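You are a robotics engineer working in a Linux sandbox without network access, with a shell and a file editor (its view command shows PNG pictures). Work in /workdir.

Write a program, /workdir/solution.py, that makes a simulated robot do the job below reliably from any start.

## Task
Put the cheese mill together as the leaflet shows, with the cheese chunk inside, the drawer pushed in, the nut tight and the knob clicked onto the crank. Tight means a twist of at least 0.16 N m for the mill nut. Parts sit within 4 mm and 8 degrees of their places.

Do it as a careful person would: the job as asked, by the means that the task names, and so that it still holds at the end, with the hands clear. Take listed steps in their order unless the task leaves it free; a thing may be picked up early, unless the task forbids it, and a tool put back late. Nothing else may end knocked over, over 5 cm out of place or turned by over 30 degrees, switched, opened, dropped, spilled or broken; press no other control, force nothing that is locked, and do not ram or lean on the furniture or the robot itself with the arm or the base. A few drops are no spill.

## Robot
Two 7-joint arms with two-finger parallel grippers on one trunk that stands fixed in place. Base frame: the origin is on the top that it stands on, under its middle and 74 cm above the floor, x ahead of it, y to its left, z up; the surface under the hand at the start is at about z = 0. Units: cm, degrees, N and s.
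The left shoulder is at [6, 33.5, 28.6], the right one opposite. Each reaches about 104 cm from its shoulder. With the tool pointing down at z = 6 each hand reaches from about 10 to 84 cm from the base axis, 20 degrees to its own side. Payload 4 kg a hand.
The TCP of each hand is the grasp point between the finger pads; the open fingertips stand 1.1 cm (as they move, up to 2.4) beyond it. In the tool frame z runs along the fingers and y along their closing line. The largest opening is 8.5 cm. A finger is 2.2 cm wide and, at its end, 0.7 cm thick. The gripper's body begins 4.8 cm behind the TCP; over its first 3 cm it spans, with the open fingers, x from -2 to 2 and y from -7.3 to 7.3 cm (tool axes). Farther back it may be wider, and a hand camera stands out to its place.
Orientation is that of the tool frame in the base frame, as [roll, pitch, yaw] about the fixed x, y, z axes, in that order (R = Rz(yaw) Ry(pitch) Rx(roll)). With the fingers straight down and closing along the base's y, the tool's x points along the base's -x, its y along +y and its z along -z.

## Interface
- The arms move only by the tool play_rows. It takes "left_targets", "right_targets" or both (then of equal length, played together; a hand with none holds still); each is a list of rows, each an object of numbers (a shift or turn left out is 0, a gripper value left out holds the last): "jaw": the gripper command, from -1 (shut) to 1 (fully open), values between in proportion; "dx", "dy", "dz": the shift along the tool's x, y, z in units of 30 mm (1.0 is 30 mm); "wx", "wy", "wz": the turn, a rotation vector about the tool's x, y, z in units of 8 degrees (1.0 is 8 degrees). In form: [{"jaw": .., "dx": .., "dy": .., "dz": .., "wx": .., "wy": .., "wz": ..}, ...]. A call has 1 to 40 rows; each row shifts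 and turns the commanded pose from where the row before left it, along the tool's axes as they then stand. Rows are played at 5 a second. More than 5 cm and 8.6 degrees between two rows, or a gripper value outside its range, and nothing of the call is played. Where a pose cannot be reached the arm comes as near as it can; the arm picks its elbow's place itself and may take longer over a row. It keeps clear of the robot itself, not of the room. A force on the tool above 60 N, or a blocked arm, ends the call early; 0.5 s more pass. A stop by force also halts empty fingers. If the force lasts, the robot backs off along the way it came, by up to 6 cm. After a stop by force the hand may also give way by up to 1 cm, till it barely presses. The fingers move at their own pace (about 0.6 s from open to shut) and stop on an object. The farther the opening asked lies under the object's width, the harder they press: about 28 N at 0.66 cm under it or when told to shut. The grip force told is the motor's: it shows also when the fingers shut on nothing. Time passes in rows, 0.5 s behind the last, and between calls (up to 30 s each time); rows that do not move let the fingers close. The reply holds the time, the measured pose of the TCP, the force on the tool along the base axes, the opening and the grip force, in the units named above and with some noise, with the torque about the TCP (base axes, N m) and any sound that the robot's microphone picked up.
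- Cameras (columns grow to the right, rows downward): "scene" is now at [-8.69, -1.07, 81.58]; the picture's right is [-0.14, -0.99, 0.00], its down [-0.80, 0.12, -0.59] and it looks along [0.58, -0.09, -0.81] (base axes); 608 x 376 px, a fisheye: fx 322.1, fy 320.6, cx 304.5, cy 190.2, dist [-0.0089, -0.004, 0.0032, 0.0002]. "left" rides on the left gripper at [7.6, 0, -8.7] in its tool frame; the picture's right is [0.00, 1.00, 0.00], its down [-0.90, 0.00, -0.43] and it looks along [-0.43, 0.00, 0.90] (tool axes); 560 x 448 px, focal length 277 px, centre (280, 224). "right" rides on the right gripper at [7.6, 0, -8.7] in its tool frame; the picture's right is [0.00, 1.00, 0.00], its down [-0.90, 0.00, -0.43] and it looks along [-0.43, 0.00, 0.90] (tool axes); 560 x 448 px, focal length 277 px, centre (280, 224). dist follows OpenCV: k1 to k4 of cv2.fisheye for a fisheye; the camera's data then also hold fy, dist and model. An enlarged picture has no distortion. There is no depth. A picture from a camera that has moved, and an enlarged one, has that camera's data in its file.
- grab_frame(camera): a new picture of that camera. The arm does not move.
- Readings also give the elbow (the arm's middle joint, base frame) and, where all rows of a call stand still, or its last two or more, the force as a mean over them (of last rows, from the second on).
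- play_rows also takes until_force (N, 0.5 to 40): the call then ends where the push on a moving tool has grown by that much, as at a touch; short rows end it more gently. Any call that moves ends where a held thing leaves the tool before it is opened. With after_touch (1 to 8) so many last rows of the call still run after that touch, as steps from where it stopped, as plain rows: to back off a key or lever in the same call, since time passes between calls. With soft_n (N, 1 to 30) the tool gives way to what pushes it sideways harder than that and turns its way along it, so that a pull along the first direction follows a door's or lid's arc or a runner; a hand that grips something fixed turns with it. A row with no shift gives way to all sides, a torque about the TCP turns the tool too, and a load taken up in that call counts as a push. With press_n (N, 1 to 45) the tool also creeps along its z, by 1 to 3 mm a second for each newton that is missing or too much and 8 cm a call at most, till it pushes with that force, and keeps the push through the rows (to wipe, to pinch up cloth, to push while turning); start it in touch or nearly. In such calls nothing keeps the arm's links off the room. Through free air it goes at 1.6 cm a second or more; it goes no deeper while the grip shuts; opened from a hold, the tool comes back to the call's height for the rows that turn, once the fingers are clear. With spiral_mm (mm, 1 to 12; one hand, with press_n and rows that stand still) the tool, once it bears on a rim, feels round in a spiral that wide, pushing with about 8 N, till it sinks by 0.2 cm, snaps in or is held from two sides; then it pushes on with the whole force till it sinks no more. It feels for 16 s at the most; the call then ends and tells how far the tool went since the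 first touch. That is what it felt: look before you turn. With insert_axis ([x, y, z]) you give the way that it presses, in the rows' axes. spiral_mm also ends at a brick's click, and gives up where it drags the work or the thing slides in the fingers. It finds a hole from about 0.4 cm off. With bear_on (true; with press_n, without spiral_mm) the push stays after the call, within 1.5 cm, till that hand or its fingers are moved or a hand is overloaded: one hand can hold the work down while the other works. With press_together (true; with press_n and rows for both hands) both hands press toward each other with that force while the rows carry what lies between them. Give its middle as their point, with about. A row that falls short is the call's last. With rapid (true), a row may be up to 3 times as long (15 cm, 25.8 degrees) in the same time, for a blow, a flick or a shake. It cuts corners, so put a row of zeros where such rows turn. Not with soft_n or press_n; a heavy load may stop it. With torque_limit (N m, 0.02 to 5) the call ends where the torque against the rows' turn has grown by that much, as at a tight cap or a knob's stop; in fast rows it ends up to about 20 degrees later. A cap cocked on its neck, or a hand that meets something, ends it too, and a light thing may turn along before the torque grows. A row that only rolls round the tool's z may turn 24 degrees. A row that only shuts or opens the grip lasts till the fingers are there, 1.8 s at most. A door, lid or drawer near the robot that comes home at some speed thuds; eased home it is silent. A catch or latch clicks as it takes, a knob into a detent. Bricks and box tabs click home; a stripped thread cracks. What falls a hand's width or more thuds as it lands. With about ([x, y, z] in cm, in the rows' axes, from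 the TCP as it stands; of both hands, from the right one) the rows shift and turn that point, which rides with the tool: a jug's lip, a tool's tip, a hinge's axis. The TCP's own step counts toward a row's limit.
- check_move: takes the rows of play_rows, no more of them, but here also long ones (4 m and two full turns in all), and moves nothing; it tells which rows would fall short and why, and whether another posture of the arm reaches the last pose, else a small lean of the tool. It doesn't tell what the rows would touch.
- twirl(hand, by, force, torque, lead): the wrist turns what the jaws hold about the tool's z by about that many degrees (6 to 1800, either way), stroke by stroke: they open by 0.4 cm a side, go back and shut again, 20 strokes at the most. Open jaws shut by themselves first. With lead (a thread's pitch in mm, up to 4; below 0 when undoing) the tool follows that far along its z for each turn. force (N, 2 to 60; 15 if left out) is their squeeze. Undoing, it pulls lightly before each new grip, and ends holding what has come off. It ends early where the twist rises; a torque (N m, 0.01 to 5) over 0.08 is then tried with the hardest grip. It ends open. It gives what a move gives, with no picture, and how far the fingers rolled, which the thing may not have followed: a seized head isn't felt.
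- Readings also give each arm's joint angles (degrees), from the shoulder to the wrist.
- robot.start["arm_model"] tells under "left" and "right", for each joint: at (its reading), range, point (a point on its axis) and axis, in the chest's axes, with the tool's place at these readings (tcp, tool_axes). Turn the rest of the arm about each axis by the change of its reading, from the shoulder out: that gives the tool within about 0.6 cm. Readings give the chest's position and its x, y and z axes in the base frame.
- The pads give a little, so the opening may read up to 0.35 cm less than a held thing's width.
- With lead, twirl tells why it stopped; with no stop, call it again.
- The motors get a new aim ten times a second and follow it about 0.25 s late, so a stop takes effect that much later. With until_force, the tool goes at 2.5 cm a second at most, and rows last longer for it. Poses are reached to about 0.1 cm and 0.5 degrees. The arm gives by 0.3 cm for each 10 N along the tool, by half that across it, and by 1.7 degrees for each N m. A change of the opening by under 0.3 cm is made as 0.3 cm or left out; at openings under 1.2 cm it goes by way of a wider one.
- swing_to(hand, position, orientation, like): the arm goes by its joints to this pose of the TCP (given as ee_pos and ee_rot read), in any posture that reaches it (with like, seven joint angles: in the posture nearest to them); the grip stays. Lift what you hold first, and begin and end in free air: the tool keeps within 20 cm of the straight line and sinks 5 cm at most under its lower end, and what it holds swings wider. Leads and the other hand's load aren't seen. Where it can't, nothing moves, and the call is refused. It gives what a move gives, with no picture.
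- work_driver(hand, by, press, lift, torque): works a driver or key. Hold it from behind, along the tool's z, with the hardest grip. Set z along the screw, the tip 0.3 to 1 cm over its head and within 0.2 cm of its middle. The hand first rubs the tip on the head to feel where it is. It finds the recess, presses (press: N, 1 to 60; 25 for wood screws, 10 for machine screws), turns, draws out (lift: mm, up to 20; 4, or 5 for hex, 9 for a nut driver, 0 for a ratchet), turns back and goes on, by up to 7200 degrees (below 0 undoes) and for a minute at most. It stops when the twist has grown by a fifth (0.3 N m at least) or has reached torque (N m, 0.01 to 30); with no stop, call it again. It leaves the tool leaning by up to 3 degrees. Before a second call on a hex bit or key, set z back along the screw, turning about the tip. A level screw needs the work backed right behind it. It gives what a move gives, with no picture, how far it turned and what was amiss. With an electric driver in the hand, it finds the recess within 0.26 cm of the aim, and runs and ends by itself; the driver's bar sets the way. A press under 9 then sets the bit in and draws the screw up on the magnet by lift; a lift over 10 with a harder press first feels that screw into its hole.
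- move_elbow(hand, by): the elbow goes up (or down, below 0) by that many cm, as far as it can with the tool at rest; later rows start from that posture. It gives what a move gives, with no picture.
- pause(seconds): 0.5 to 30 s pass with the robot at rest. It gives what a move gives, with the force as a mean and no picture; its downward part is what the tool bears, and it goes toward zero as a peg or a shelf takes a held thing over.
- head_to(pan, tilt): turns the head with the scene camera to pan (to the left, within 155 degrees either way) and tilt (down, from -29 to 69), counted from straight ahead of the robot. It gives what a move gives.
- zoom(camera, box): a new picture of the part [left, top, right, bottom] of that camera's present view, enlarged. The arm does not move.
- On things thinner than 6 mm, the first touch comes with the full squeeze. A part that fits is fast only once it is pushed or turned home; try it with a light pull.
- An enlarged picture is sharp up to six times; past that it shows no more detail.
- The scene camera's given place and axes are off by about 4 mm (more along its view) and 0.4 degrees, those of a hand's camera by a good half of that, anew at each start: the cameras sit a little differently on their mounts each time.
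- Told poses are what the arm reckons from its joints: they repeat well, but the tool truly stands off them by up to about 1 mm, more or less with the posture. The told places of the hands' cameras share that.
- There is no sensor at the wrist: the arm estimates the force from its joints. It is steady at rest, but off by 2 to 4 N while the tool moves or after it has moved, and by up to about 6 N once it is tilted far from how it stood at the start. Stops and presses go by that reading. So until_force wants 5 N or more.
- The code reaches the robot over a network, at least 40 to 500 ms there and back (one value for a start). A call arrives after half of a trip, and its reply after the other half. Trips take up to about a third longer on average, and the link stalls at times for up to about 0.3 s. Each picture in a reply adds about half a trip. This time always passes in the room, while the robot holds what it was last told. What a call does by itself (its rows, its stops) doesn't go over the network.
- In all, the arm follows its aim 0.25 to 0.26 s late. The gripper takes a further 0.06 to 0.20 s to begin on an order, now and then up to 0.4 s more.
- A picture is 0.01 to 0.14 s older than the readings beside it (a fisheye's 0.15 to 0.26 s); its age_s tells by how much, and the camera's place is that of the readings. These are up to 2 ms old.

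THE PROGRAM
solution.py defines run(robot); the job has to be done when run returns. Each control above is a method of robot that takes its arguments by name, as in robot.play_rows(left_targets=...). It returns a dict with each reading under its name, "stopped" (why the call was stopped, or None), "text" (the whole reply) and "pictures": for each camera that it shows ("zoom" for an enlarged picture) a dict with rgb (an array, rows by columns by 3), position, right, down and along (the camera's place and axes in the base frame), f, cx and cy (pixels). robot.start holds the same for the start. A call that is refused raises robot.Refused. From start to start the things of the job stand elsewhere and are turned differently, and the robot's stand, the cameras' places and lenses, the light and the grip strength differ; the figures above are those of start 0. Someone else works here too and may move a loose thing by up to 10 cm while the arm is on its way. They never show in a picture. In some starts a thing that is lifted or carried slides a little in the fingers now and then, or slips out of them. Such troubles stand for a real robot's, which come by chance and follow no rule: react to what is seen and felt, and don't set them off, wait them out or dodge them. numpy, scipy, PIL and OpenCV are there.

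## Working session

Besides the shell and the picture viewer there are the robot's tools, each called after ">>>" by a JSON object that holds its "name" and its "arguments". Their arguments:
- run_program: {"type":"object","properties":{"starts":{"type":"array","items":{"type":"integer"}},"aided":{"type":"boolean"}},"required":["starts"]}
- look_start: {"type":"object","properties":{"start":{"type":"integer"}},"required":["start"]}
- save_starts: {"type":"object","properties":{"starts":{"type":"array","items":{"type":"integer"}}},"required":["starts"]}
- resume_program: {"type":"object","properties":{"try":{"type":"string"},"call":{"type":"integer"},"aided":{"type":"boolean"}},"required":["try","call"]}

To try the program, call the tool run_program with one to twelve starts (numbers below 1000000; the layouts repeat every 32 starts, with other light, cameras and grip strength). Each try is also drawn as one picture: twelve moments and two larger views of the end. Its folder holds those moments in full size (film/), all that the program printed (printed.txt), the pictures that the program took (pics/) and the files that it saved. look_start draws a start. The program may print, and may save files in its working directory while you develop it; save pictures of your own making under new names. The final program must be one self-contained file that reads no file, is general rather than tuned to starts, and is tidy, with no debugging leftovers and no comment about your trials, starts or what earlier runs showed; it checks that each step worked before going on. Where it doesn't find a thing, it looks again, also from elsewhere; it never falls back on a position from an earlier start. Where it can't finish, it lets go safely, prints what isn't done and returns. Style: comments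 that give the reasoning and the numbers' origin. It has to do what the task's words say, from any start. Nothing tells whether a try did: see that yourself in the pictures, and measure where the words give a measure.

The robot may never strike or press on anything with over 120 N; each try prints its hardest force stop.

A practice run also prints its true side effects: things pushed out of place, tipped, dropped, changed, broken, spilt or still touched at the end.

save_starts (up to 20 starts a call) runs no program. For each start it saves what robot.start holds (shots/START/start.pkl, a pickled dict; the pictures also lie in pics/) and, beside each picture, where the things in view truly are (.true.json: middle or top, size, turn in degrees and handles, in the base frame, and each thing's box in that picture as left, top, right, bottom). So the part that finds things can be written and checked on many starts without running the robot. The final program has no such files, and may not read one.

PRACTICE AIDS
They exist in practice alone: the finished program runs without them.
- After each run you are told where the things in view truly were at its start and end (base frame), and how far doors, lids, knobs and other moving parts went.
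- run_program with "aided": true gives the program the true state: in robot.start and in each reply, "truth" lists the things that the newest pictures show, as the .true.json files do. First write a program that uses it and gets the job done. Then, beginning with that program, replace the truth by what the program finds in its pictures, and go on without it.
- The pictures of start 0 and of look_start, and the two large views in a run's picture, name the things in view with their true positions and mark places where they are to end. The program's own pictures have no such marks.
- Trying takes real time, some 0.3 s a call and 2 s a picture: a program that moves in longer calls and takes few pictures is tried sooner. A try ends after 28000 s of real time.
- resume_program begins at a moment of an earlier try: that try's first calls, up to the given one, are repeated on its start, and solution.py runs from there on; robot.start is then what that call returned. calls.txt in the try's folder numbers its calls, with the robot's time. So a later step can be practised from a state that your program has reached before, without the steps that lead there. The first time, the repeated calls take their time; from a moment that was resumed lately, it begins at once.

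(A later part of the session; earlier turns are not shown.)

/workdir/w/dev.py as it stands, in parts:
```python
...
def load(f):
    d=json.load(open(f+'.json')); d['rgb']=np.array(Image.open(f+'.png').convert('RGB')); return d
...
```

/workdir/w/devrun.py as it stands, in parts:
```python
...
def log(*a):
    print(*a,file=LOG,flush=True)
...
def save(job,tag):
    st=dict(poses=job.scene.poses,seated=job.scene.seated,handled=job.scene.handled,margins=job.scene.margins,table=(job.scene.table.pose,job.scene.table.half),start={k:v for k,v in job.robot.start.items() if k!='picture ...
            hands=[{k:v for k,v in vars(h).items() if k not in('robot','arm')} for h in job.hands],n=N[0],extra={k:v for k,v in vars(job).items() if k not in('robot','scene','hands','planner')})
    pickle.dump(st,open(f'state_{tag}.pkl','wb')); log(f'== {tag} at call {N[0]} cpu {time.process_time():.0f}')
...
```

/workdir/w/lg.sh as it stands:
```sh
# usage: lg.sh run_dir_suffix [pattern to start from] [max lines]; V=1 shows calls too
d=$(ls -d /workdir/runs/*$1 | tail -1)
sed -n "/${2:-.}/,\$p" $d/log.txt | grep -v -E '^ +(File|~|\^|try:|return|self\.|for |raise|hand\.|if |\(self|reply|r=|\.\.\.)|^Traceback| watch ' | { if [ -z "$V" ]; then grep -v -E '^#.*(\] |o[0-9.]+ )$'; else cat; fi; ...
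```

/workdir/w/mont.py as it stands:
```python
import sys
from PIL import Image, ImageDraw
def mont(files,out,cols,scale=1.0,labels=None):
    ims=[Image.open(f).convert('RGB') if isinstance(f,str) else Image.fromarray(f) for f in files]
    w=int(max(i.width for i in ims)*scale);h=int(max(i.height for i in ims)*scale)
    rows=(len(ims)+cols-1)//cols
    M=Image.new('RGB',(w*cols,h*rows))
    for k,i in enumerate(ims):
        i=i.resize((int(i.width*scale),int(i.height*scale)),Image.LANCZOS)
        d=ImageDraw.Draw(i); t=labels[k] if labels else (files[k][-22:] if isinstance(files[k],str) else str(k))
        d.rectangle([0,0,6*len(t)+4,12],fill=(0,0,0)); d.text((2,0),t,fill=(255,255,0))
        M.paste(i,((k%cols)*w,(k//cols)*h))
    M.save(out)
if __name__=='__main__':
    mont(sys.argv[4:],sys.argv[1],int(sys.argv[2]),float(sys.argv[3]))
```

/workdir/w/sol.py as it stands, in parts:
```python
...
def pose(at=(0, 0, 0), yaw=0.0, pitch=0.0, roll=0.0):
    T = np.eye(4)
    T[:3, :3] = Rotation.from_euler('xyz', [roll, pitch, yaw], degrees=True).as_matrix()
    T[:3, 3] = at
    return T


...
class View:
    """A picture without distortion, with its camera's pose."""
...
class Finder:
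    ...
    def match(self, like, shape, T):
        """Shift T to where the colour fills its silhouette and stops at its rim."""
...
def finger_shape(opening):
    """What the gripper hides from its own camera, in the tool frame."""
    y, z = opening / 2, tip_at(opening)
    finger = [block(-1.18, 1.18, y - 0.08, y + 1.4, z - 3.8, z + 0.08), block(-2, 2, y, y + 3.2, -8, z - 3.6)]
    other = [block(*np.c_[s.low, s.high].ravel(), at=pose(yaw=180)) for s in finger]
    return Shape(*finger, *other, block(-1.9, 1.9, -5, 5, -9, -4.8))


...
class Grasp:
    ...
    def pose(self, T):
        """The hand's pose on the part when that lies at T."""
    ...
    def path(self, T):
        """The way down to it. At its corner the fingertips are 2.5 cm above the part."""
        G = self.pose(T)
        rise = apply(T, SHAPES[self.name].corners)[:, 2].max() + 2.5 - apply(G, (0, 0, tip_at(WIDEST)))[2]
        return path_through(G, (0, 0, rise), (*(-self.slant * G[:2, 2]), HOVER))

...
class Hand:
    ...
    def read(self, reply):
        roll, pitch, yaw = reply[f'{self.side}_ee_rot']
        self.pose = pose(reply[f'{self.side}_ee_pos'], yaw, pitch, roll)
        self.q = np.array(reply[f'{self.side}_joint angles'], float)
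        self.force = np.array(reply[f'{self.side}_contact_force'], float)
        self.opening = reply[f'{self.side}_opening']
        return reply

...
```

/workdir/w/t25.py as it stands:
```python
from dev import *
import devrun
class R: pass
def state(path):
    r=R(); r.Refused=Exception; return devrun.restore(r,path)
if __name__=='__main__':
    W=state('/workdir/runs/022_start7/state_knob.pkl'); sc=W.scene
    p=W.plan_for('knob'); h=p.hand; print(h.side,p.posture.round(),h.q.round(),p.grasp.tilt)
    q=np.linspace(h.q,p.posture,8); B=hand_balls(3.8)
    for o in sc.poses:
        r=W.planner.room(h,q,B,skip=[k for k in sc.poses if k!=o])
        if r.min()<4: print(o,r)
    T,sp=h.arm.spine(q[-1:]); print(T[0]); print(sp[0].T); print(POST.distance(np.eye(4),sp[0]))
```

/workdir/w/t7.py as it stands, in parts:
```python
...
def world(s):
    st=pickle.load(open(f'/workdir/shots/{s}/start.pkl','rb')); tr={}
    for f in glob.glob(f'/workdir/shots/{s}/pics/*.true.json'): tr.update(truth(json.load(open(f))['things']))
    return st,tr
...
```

```bash
cd /workdir; W=170 sh w/lg.sh 027_start14 '== 11lid' 32; W=170 sh w/lg.sh 027_start2 '== 4plate' 22 | grep -v swing;  W=170 sh w/lg.sh 027_start18 '== 3plate' 30 | grep -v swing
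```

```text
== 11lid at call 378 cpu 86
> back_off left
> search_for lid 
> identify lid 
< False
< False
> search_for lid 
> see_at_mill lid
!! Trouble in search_for : there is no free way for the left arm
> search_for lid 
> see_at_mill lid
!! Trouble in search_for : there is no free way for the left arm
> search_for lid 
> see_at_mill lid
!! Trouble in search_for : there is no free way for the left arm
> search_for lid 
> see_at_mill lid
!! Trouble in search_for : there is no free way for the left arm
> search_for lid 
> see_at_mill lid
!! Trouble in search_for : there is no free way for the left arm
> search_for lid 
> see_at_mill lid
!! Trouble in search_for : there is no free way for the left arm
> search_for lid 
> see_at_mill lid
!! Trouble in search_for : there is no free way for the left arm
> search_for lid 
> see_at_mill lid
!! Trouble in search_for : there is no free way for the left arm
> search_for lid 
> see_at_mill lid
== 4plate at call 146 cpu 36
> back_off right
> search_for plate 
> identify plate 
< False
> identify plate 
< False
< False
> search_for plate 
> see_at_mill plate
   fit57 check plate sup 0.15 seen 0.91 [33.08 -0.01 9.32] [0.7 -0.2 -95.4] moved [0.02 -0.06 -0.04] 5.6deg err[-5.06 -10.40 8.82]
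   fit58 check plate sup 0.14 seen 0.89 [33.06 0.02 9.29] [1.1 -0.2 -84.9] moved [0.00 -0.03 -0.07] 5.1deg err[-5.11 -10.37 8.79]
   fit59 check plate sup 0.26 seen 0.99 [34.78 1.23 9.24] [0.5 0.1 -82.3] moved [-0.02 -0.07 -0.12] 2.5deg err[-3.35 -9.18 8.74]
   fit60 check plate sup 0.26 seen 0.99 [34.12 1.24 9.47] [0.6 -0.1 -37.3] moved [0.06 -0.05 0.11] 2.7deg err[-4.01 -9.18 8.97]
   fit61 check plate sup 0.24 seen 0.99 [34.57 1.22 9.35] [0.1 0.2 -39.3] moved [0.01 -0.07 -0.01] 0.6deg err[-3.53 -9.19 8.85]
   fit62 check plate sup 0.25 seen 0.99 [34.48 1.07 10.12] [0.2 -0.1 -43.5] moved [-0.08 0.02 -0.04] 6.4deg err[-3.64 -9.34 9.62]
   fit63 check plate sup 0.26 seen 0.99 [34.66 1.21 9.94] [-1.0 0.1 -82.5] moved [-0.14 -0.08 -0.22] 2.8deg err[-3.38 -9.19 9.44]
   fit64 check plate sup 0.25 seen 0.99 [34.68 1.19 9.91] [0.5 0.3 -88.2] moved [-0.12 -0.10 -0.25] 1.8deg err[-3.44 -9.23 9.41]
   fit65 check plate sup 0.20 seen 0.99 [34.67 1.79 11.14] [-1.3 1.9 -40.1] moved [-0.13 0 0.19] 2.3deg err[-3.29 -8.62 10.64]
   fit66 check plate sup 0.25 seen 0.99 [34.75 1.28 10.79] [0.3 -0.2 -50.6] moved [-0.06 -0.01 -0.17] 0.8deg err[-3.37 -9.12 10.29]
   fit67 check plate sup 0.20 seen 0.99 [35.03 1.28 10.94] [0.2 0.4 -65.1] moved [-0.02 -0.01 -0.02] 5.2deg err[-3.07 -9.15 10.44]
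   fit68 check plate sup 0.17 seen 0.93 [33.07 0.14 9.50] [0.1 1.0 -83.6] moved [0.01 0.10 0.14] 6.4deg err[-5.03 -10.32 9.00]
== 3plate at call 379 cpu 103
> back_off left
> search_for plate 
> identify plate 
< False
< False
> search_for plate 
> see_at_mill plate
   fit194 check plate sup 0.15 seen 0.89 [59.96 -3.07 9.32] [0.7 -1.3 -179.5] moved [-0.06 -0.09 -0.04] 1.6deg err[-16.57 -2.32 10.72]
   fit195 check plate sup 0.15 seen 0.87 [59.99 -2.94 9.17] [0.1 -1.5 175.3] moved [-0.03 0.04 -0.19] 4.9deg err[-16.52 -2.24 10.57]
   fit196 check plate sup 0.22 seen 0.98 [58.56 -1.46 9.41] [0.6 -0.4 -168.7] moved [0.04 0.01 0.05] 11.3deg err[-18.03 -0.73 10.81]
   fit197 check plate sup 0.19 seen 0.99 [58.54 -1.86 9.46] [0.6 -0.4 -143.4] moved [0.02 -0.13 0.10] 3.5deg err[-18.06 -1.12 10.86]
   fit198 check plate sup 0.18 seen 0.99 [58.47 -2.00 9.40] [-0.1 0.1 -179.5] moved [-0.05 -0.02 0.04] 0.5deg err[-18.13 -1.30 10.80]
   fit199 check plate sup 0.26 seen 0.99 [57.99 -2.81 10.08] [-0.4 -1.1 -167.6] moved [-0.03 -0.08 -0.08] 2.7deg err[-18.55 -2.11 11.48]
   fit200 check plate sup 0.19 seen 0.99 [58.31 -1.81 10.22] [1.6 0.1 -143.7] moved [0.05 -0.08 0.06] 4.1deg err[-18.34 -1.04 11.62]
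   fit201 check plate sup 0.19 seen 0.99 [58.41 -1.88 10.28] [-1.8 -0.9 -178.7] moved [-0.10 0.10 0.12] 2.3deg err[-18.13 -1.28 11.67]
   fit202 check plate sup 0.22 seen 0.99 [58.03 -1.72 11.10] [0.4 0.5 -134.6] moved [0.01 0.01 0.14] 4.7deg err[-18.61 -1.03 12.50]
   fit203 check plate sup 0.19 seen 0.99 [58.23 -1.87 11.06] [0.3 0.5 -174.2] moved [-0.04 -0.15 0.10] 4.3deg err[-18.40 -1.16 12.46]
   fit204 check plate sup 0.18 seen 0.99 [58.20 -1.82 11.06] [1.4 -0.9 -143.2] moved [-0.06 -0.09 0.10] 3.6deg err[-18.40 -1.02 12.45]
   fit205 check plate sup 0.14 seen 0.88 [60.00 -2.98 9.10] [0.7 -1.7 176.0] moved [-0.02 0 -0.26] 4.4deg err[-16.50 -2.25 10.49]
   fit206 check plate sup 0.30 seen 0.99 [58.65 -3.93 9.81] [-1.8 0.4 -174.4] moved [-0.12 0.05 0.45] 5.8deg err[-17.96 -3.34 11.21]
   fit207 check plate sup 0.25 seen 0.98 [59.10 -4.77 9.19] [-0.3 -0.6 177.8] moved [0.08 -0.04 -0.17] 2.3deg err[-17.47 -4.09 10.59]
   fit208 check plate sup 0.24 seen 0.99 [58.81 -4.74 9.13] [0.0 -1.1 -162.5] moved [0.04 -0.01 -0.23] 7.6deg err[-17.73 -4.02 10.53]
   fit209 check plate sup 0.19 seen 0.99 [58.19 -4.23 10.36] [-0.2 -0.2 -170.7] moved [-0.07 0 0.20] 9.3deg err[-18.39 -3.53 11.76]
   fit210 check plate sup 0.23 seen 0.98 [58.57 -5.00 10.08] [-1.1 0 177.4] moved [0.05 -0.02 -0.08] 2.8deg err[-18.03 -4.36 11.48]
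   fit211 check plate sup 0.20 seen 0.99 [58.62 -4.51 10.39] [0.3 -0.8 -140.6] moved [-0.14 -0.03 0.23] 9.4deg err[-17.95 -3.77 11.79]
   fit212 check plate sup 0.23 seen 0.99 [57.94 -4.35 11.38] [-1.3 0.6 -174.4] moved [-0.08 0.13 0.42] 5.8deg err[-18.69 -3.73 12.78]
   fit213 check plate sup 0.27 seen 0.99 [58.38 -4.15 11.32] [-1.1 1.8 -172.6] moved [-0.14 0.07 0.36] 7.8deg err[-18.31 -3.53 12.71]
   fit214 check plate sup 0.19 seen 0.99 [58.25 -4.66 11.12] [-0.2 0.1 -137.6] moved [-0.02 0.07 0.16] 12.4deg err[-18.35 -3.97 12.52]
> identify plate 
```

```bash
cd /workdir; V=1 W=150 sh w/lg.sh 027_start18 '== 1disc' 48 | grep -v identify
```

```text
== 1disc at call 48 cpu 22
> back_off left
> search_for disc 
#49 t136 l jaw1.00  [88.61 0.46 15.44] [162.2 -36.4 -9.5] F[-0 -1 -0] o8.48 
#50 t139 l swing_to  [78.12 5.87 26.19] [180.0 -45.1 -29.7] F[-0 -1 0] o8.48 q[10 40 -12 74 -4 22 16] 
#52 t141 l jaw1.00  [77.99 5.86 26.19] [179.9 -45.0 -29.6] F[-1 0 0] o8.52 
#53 t143 l swing_to  [83.83 4.85 15.89] [179.8 -35.2 -30.1] F[-1 0 0] o8.48 q[14 58 -8 51 -2 37 15] 
#55 t145 r jaw1.00  [37.21 -26.34 68.74] [171.7 -54.2 12.6] F[-0 4 0] o8.52 
#56 t150 l swing_to  [37.17 26.31 68.75] [-172.4 -54.3 -12.4] F[-1 0 1] o8.52 q[-3 -25 -11 75 0 75 0] 
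#57 t153 r swing_to  [69.05 -17.44 53.44] [-175.9 -44.8 10.0] F[-2 2 1] o8.52 q[9 17 -5 61 0 57 -2] 
#58 t156 r swing_to  [83.41 0.14 15.90] [-179.7 -35.0 19.5] F[0 2 -0] o8.52 q[25 59 3 47 0 39 -5] 
@@ lies lean 0 at [88.8 2.0 0.7] err 0.2
> take disc left w1.6 tilt 45 slant 0 seat True
#60 t160 l jaw-0.32  [37.20 26.30 68.73] [-172.4 -54.2 -12.4] F[-1 0 1] o2.92 
#61 t164 r swing_to  [69.03 -17.31 53.57] [-175.8 -44.6 9.7] F[1 2 -1] o8.52 q[12 17 -2 60 -1 58 -2] 
#62 t167 r swing_to  [37.21 -26.33 68.64] [172.0 -54.3 12.5] F[0 3 1] o8.52 q[-3 -25 -11 75 1 75 -0] 
#63 t172 l swing_to  [88.04 2.74 16.67] [-179.5 -45.0 -47.2] F[-0 1 -2] o2.92 q[5 67 -25 39 -6 39 43] 
   fit27 inspect disc sup 0.96 seen 0.87 [88.77 2.01 -0.10] [0.0 0 -1.7] moved [-0.01 -0.02 -0.01] 0.0deg err[0.07 -0.19 -0.10]
#66 t175 l 1r  [88.07 2.75 16.83] [-179.5 -45.1 -47.2] F[-0 1 -1] o2.92 
#67 t177 l 7r  [88.17 2.79 4.78] [-179.9 -44.9 -46.9] F[1 0 0] o2.92 
   fit28 inspect disc sup 0.14 seen 0.83 [88.58 1.57 -0.10] [0.0 0 -1.7] moved [-0.19 -0.44 0] 0.0deg err[-6.12 3.77 -0.10]
#69 t180 l 6r  [87.92 2.73 16.64] [-179.9 -44.7 -46.9] F[-0 1 -1] o2.92 
< False
> back_off left
> take disc left w1.6 tilt 45 slant 0 seat True
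#70 t182 l jaw-0.32  [87.95 2.75 16.68] [-179.9 -44.8 -46.9] F[0 1 -1] o2.92 
< False
> back_off left
> make_room disc 
> take barrel left w7.4 tilt 35 slant 0 seat False
#72 t188 l jaw1.00  [87.95 2.75 16.67] [-179.9 -44.8 -46.9] F[0 1 -1] o8.52 
#73 t191 l swing_to  [81.85 -5.06 19.64] [179.9 -34.9 -30.1] F[0 -0 -1] o8.52 q[24 59 -4 40 0 46 5] 
   fit32 inspect barrel sup 0.73 seen 1.00 [81.83 -5.20 -0.11] [-0.1 0 0.0] moved [0.01 -0.01 -0.10] 0.1deg err[0.04 -0.10 -0.11]
#76 t194 l 1r  [81.61 -5.04 19.45] [179.9 -34.9 -30.1] F[0 -0 1] o8.52 
#77 t196 l 5r  [81.57 -5.06 10.32] [179.9 -34.9 -30.1] F[-0 0 -0] o8.52 
   fit33 inspect barrel sup 0.77 seen 1.00 [81.86 -5.18 -0.17] [0 0.1 0] moved [0.03 0.02 -0.06] 0.1deg err[0.07 -0.07 -0.17]
#79 t198 l 1r  [81.63 -4.95 9.26] [179.9 -34.9 -30.1] F[0 0 1] o8.52 
```

```bash
cd /workdir; sed -n 147,160p runs/027_start2/calls.txt; ls runs/027_start2/pics | sed -n 1,6p; ls runs/027_start2/pics | wc -l; grep -c -E 'zoom|grab_frame' runs/027_start2/calls.txt;  grep -c -E 'head_to' runs/027_start2/calls.txt; cat runs/027_start2/pics/$(ls runs/027_start2/pics | grep json | sed -n 40p); cat w/dev.py
```

```text
147 259.5 s play_rows
148 262.9 s swing_to
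149 263.1 s grab_frame
150 264.4 s play_rows
151 266.8 s swing_to
152 267.0 s zoom
153 268.1 s play_rows
154 271.1 s swing_to
155 271.3 s zoom
156 273.1 s play_rows
157 275.0 s swing_to
158 275.2 s zoom
159 276.3 s play_rows
160 279.2 s swing_to
000_left.json
000_left.png
000_right.json
000_right.png
000_scene.json
000_scene.png
388
191
6
{"position": [34.63, 13.31, 39.99], "right": [0.8663, -0.4995, 0.0028], "down": [-0.4995, -0.8663, 0.0074], "along": [-0.0012, -0.0079, -1.0], "f": 277.4, "cx": 280.0, "cy": 224.0, "age_s": 0.017}import sys,pickle,json,time,numpy as np,cv2
sys.path.insert(0,'/workdir/w')
import sol as S
from sol import *
from mont import mont
from PIL import Image
np.set_printoptions(precision=2,suppress=True,linewidth=170)
NAMES={'mill drawer':'drawer','grating disc':'disc','cheese chunk':'cheese','mill barrel':'barrel','press plate':'plate','mill lid':'lid','mill crank':'crank','crank knob':'knob','mill nut':'nut','leaflet':'leaflet'}
def truth(things):
    out={}
    for t in things:
        n=NAMES.get(t['name']); c=np.array(t['centre']); a=t['yaw']
        if n is None: continue
        if n=='leaflet': out[n]=pose([c[0],c[1],0],a-90)@pose([9.65,0,0]); continue
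        if n=='drawer': a-=90
        T=pose(c,a,t['tilt'] if n=='knob' else 0); out[n]=T@pose(-SHAPES[n].middle)
    return out
def load(f):
    d=json.load(open(f+'.json')); d['rgb']=np.array(Image.open(f+'.png').convert('RGB')); return d
def draw(view,things,k=1,others=()):
    im=cv2.resize(np.ascontiguousarray(view.rgb),None,fx=k,fy=k,interpolation=cv2.INTER_CUBIC)
    for shape,T in things:
        i=S.seen_edges(view,shape,T,others)
        for u in view.project(apply(T,shape.points[i])):
            x,y=np.round((u+.5)*k-.5).astype(int); im[y:y+2,x:x+2]=(0,255,255)
    return im
```

```bash
cd /workdir/w; cat > vw.py <<'E'
"""rebuild the hand views of an earlier run"""
from t25 import *
import glob,os,re
def pic_files(run):
    calls=[l.split() for l in open(f'/workdir/runs/{run}/calls.txt')]
    nums=[int(c[0]) for c in calls if c[3] in('zoom','grab_frame')]
    files=sorted(f[:-5] for f in glob.glob(f'/workdir/runs/{run}/pics/*.json') if not os.path.basename(f).startswith('000') and not f.endswith('true.json'))
    assert len(nums)==len(files),(len(nums),len(files))
    return dict(zip(nums,files))
def view_at(W,run,call):
    f=pic_files(run)[call]; p=load(f); last=None
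    for l in open(f'/workdir/runs/{run}/log.txt'):
        m=re.match(r'#(\d+) t\d+ (\w) .*? \[(.*?)\] \[(.*?)\] F.*? o([0-9.]+)',l)
        if m and int(m[1])<call: last=m
    h=W.hands[last[2]=='r']; r=np.array(last[4].split(),float); P=pose(np.array(last[3].split(),float),r[2],r[1],r[0])
    return View(p,P@h.mount@inv(P),[(finger_shape(float(last[5])),P)])
def calls_after(run,pattern,start,n=2):
    """numbers of the n zoom calls after the first log line matching pattern after the line matching start"""
    L=open(f'/workdir/runs/{run}/log.txt').read().split('\n'); i=next(k for k,l in enumerate(L) if re.match(start,l)); i=next(k for k in range(i,len(L)) if re.match(pattern,L[k]))
    c=int(next(re.match(r'#(\d+)',l) for l in L[i:] if l.startswith('#'))[1])
    return [k for k,f in pic_files(run).items() if k>c and 'zoom' in f][:n]
CASES=[('027_start2','4plate'),('027_start18','3plate'),('027_start14','11lid'),('027_start2','6crank'),('027_start6','3disc'),('027_start6','7crank')]
def case(run,tag):
    W=state(f'/workdir/runs/{run}/state_{tag}.pkl')
    return W,re.sub(r'\d','',tag),[view_at(W,run,c) for c in calls_after(run,'> identify','== '+tag)]
if __name__=='__main__':
    fs=[]
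    for run,tag in CASES:
        W,n,vs=case(run,tag)
        for k,v in enumerate(vs): fs.append(f'/tmp/{run[4:]}_{tag}_{k}.png'); Image.fromarray(v.rgb).save(fs[-1])
    os.system('python3 mont.py /tmp/m.png 4 0.7 '+' '.join(fs))
E
python3 vw.py
```

```text
(no output)
```

View /tmp/m.png

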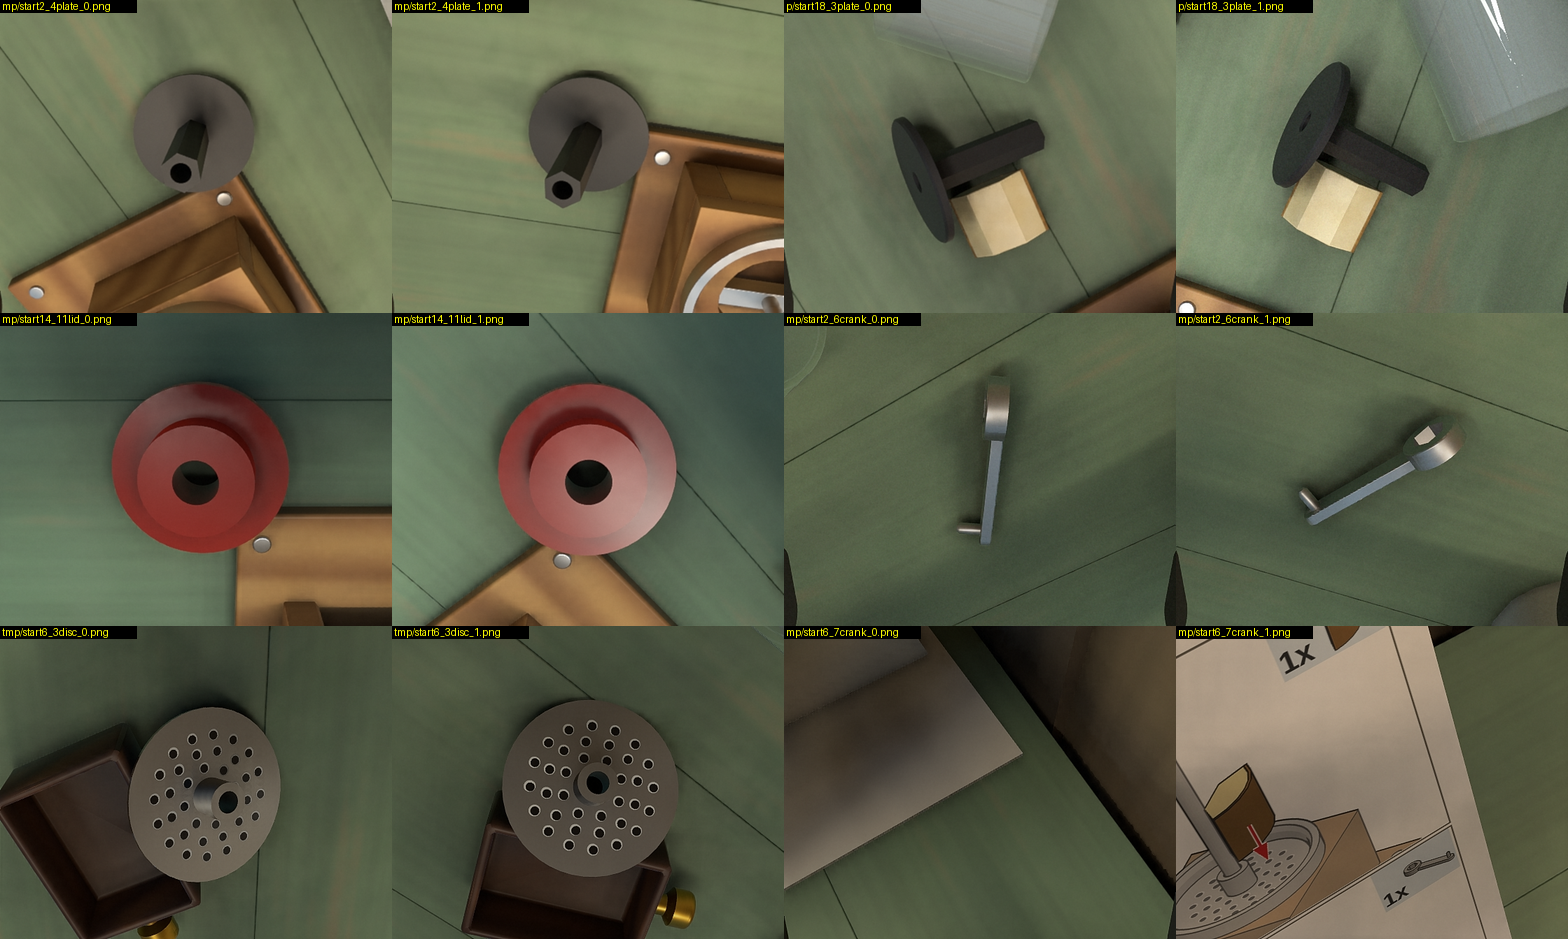

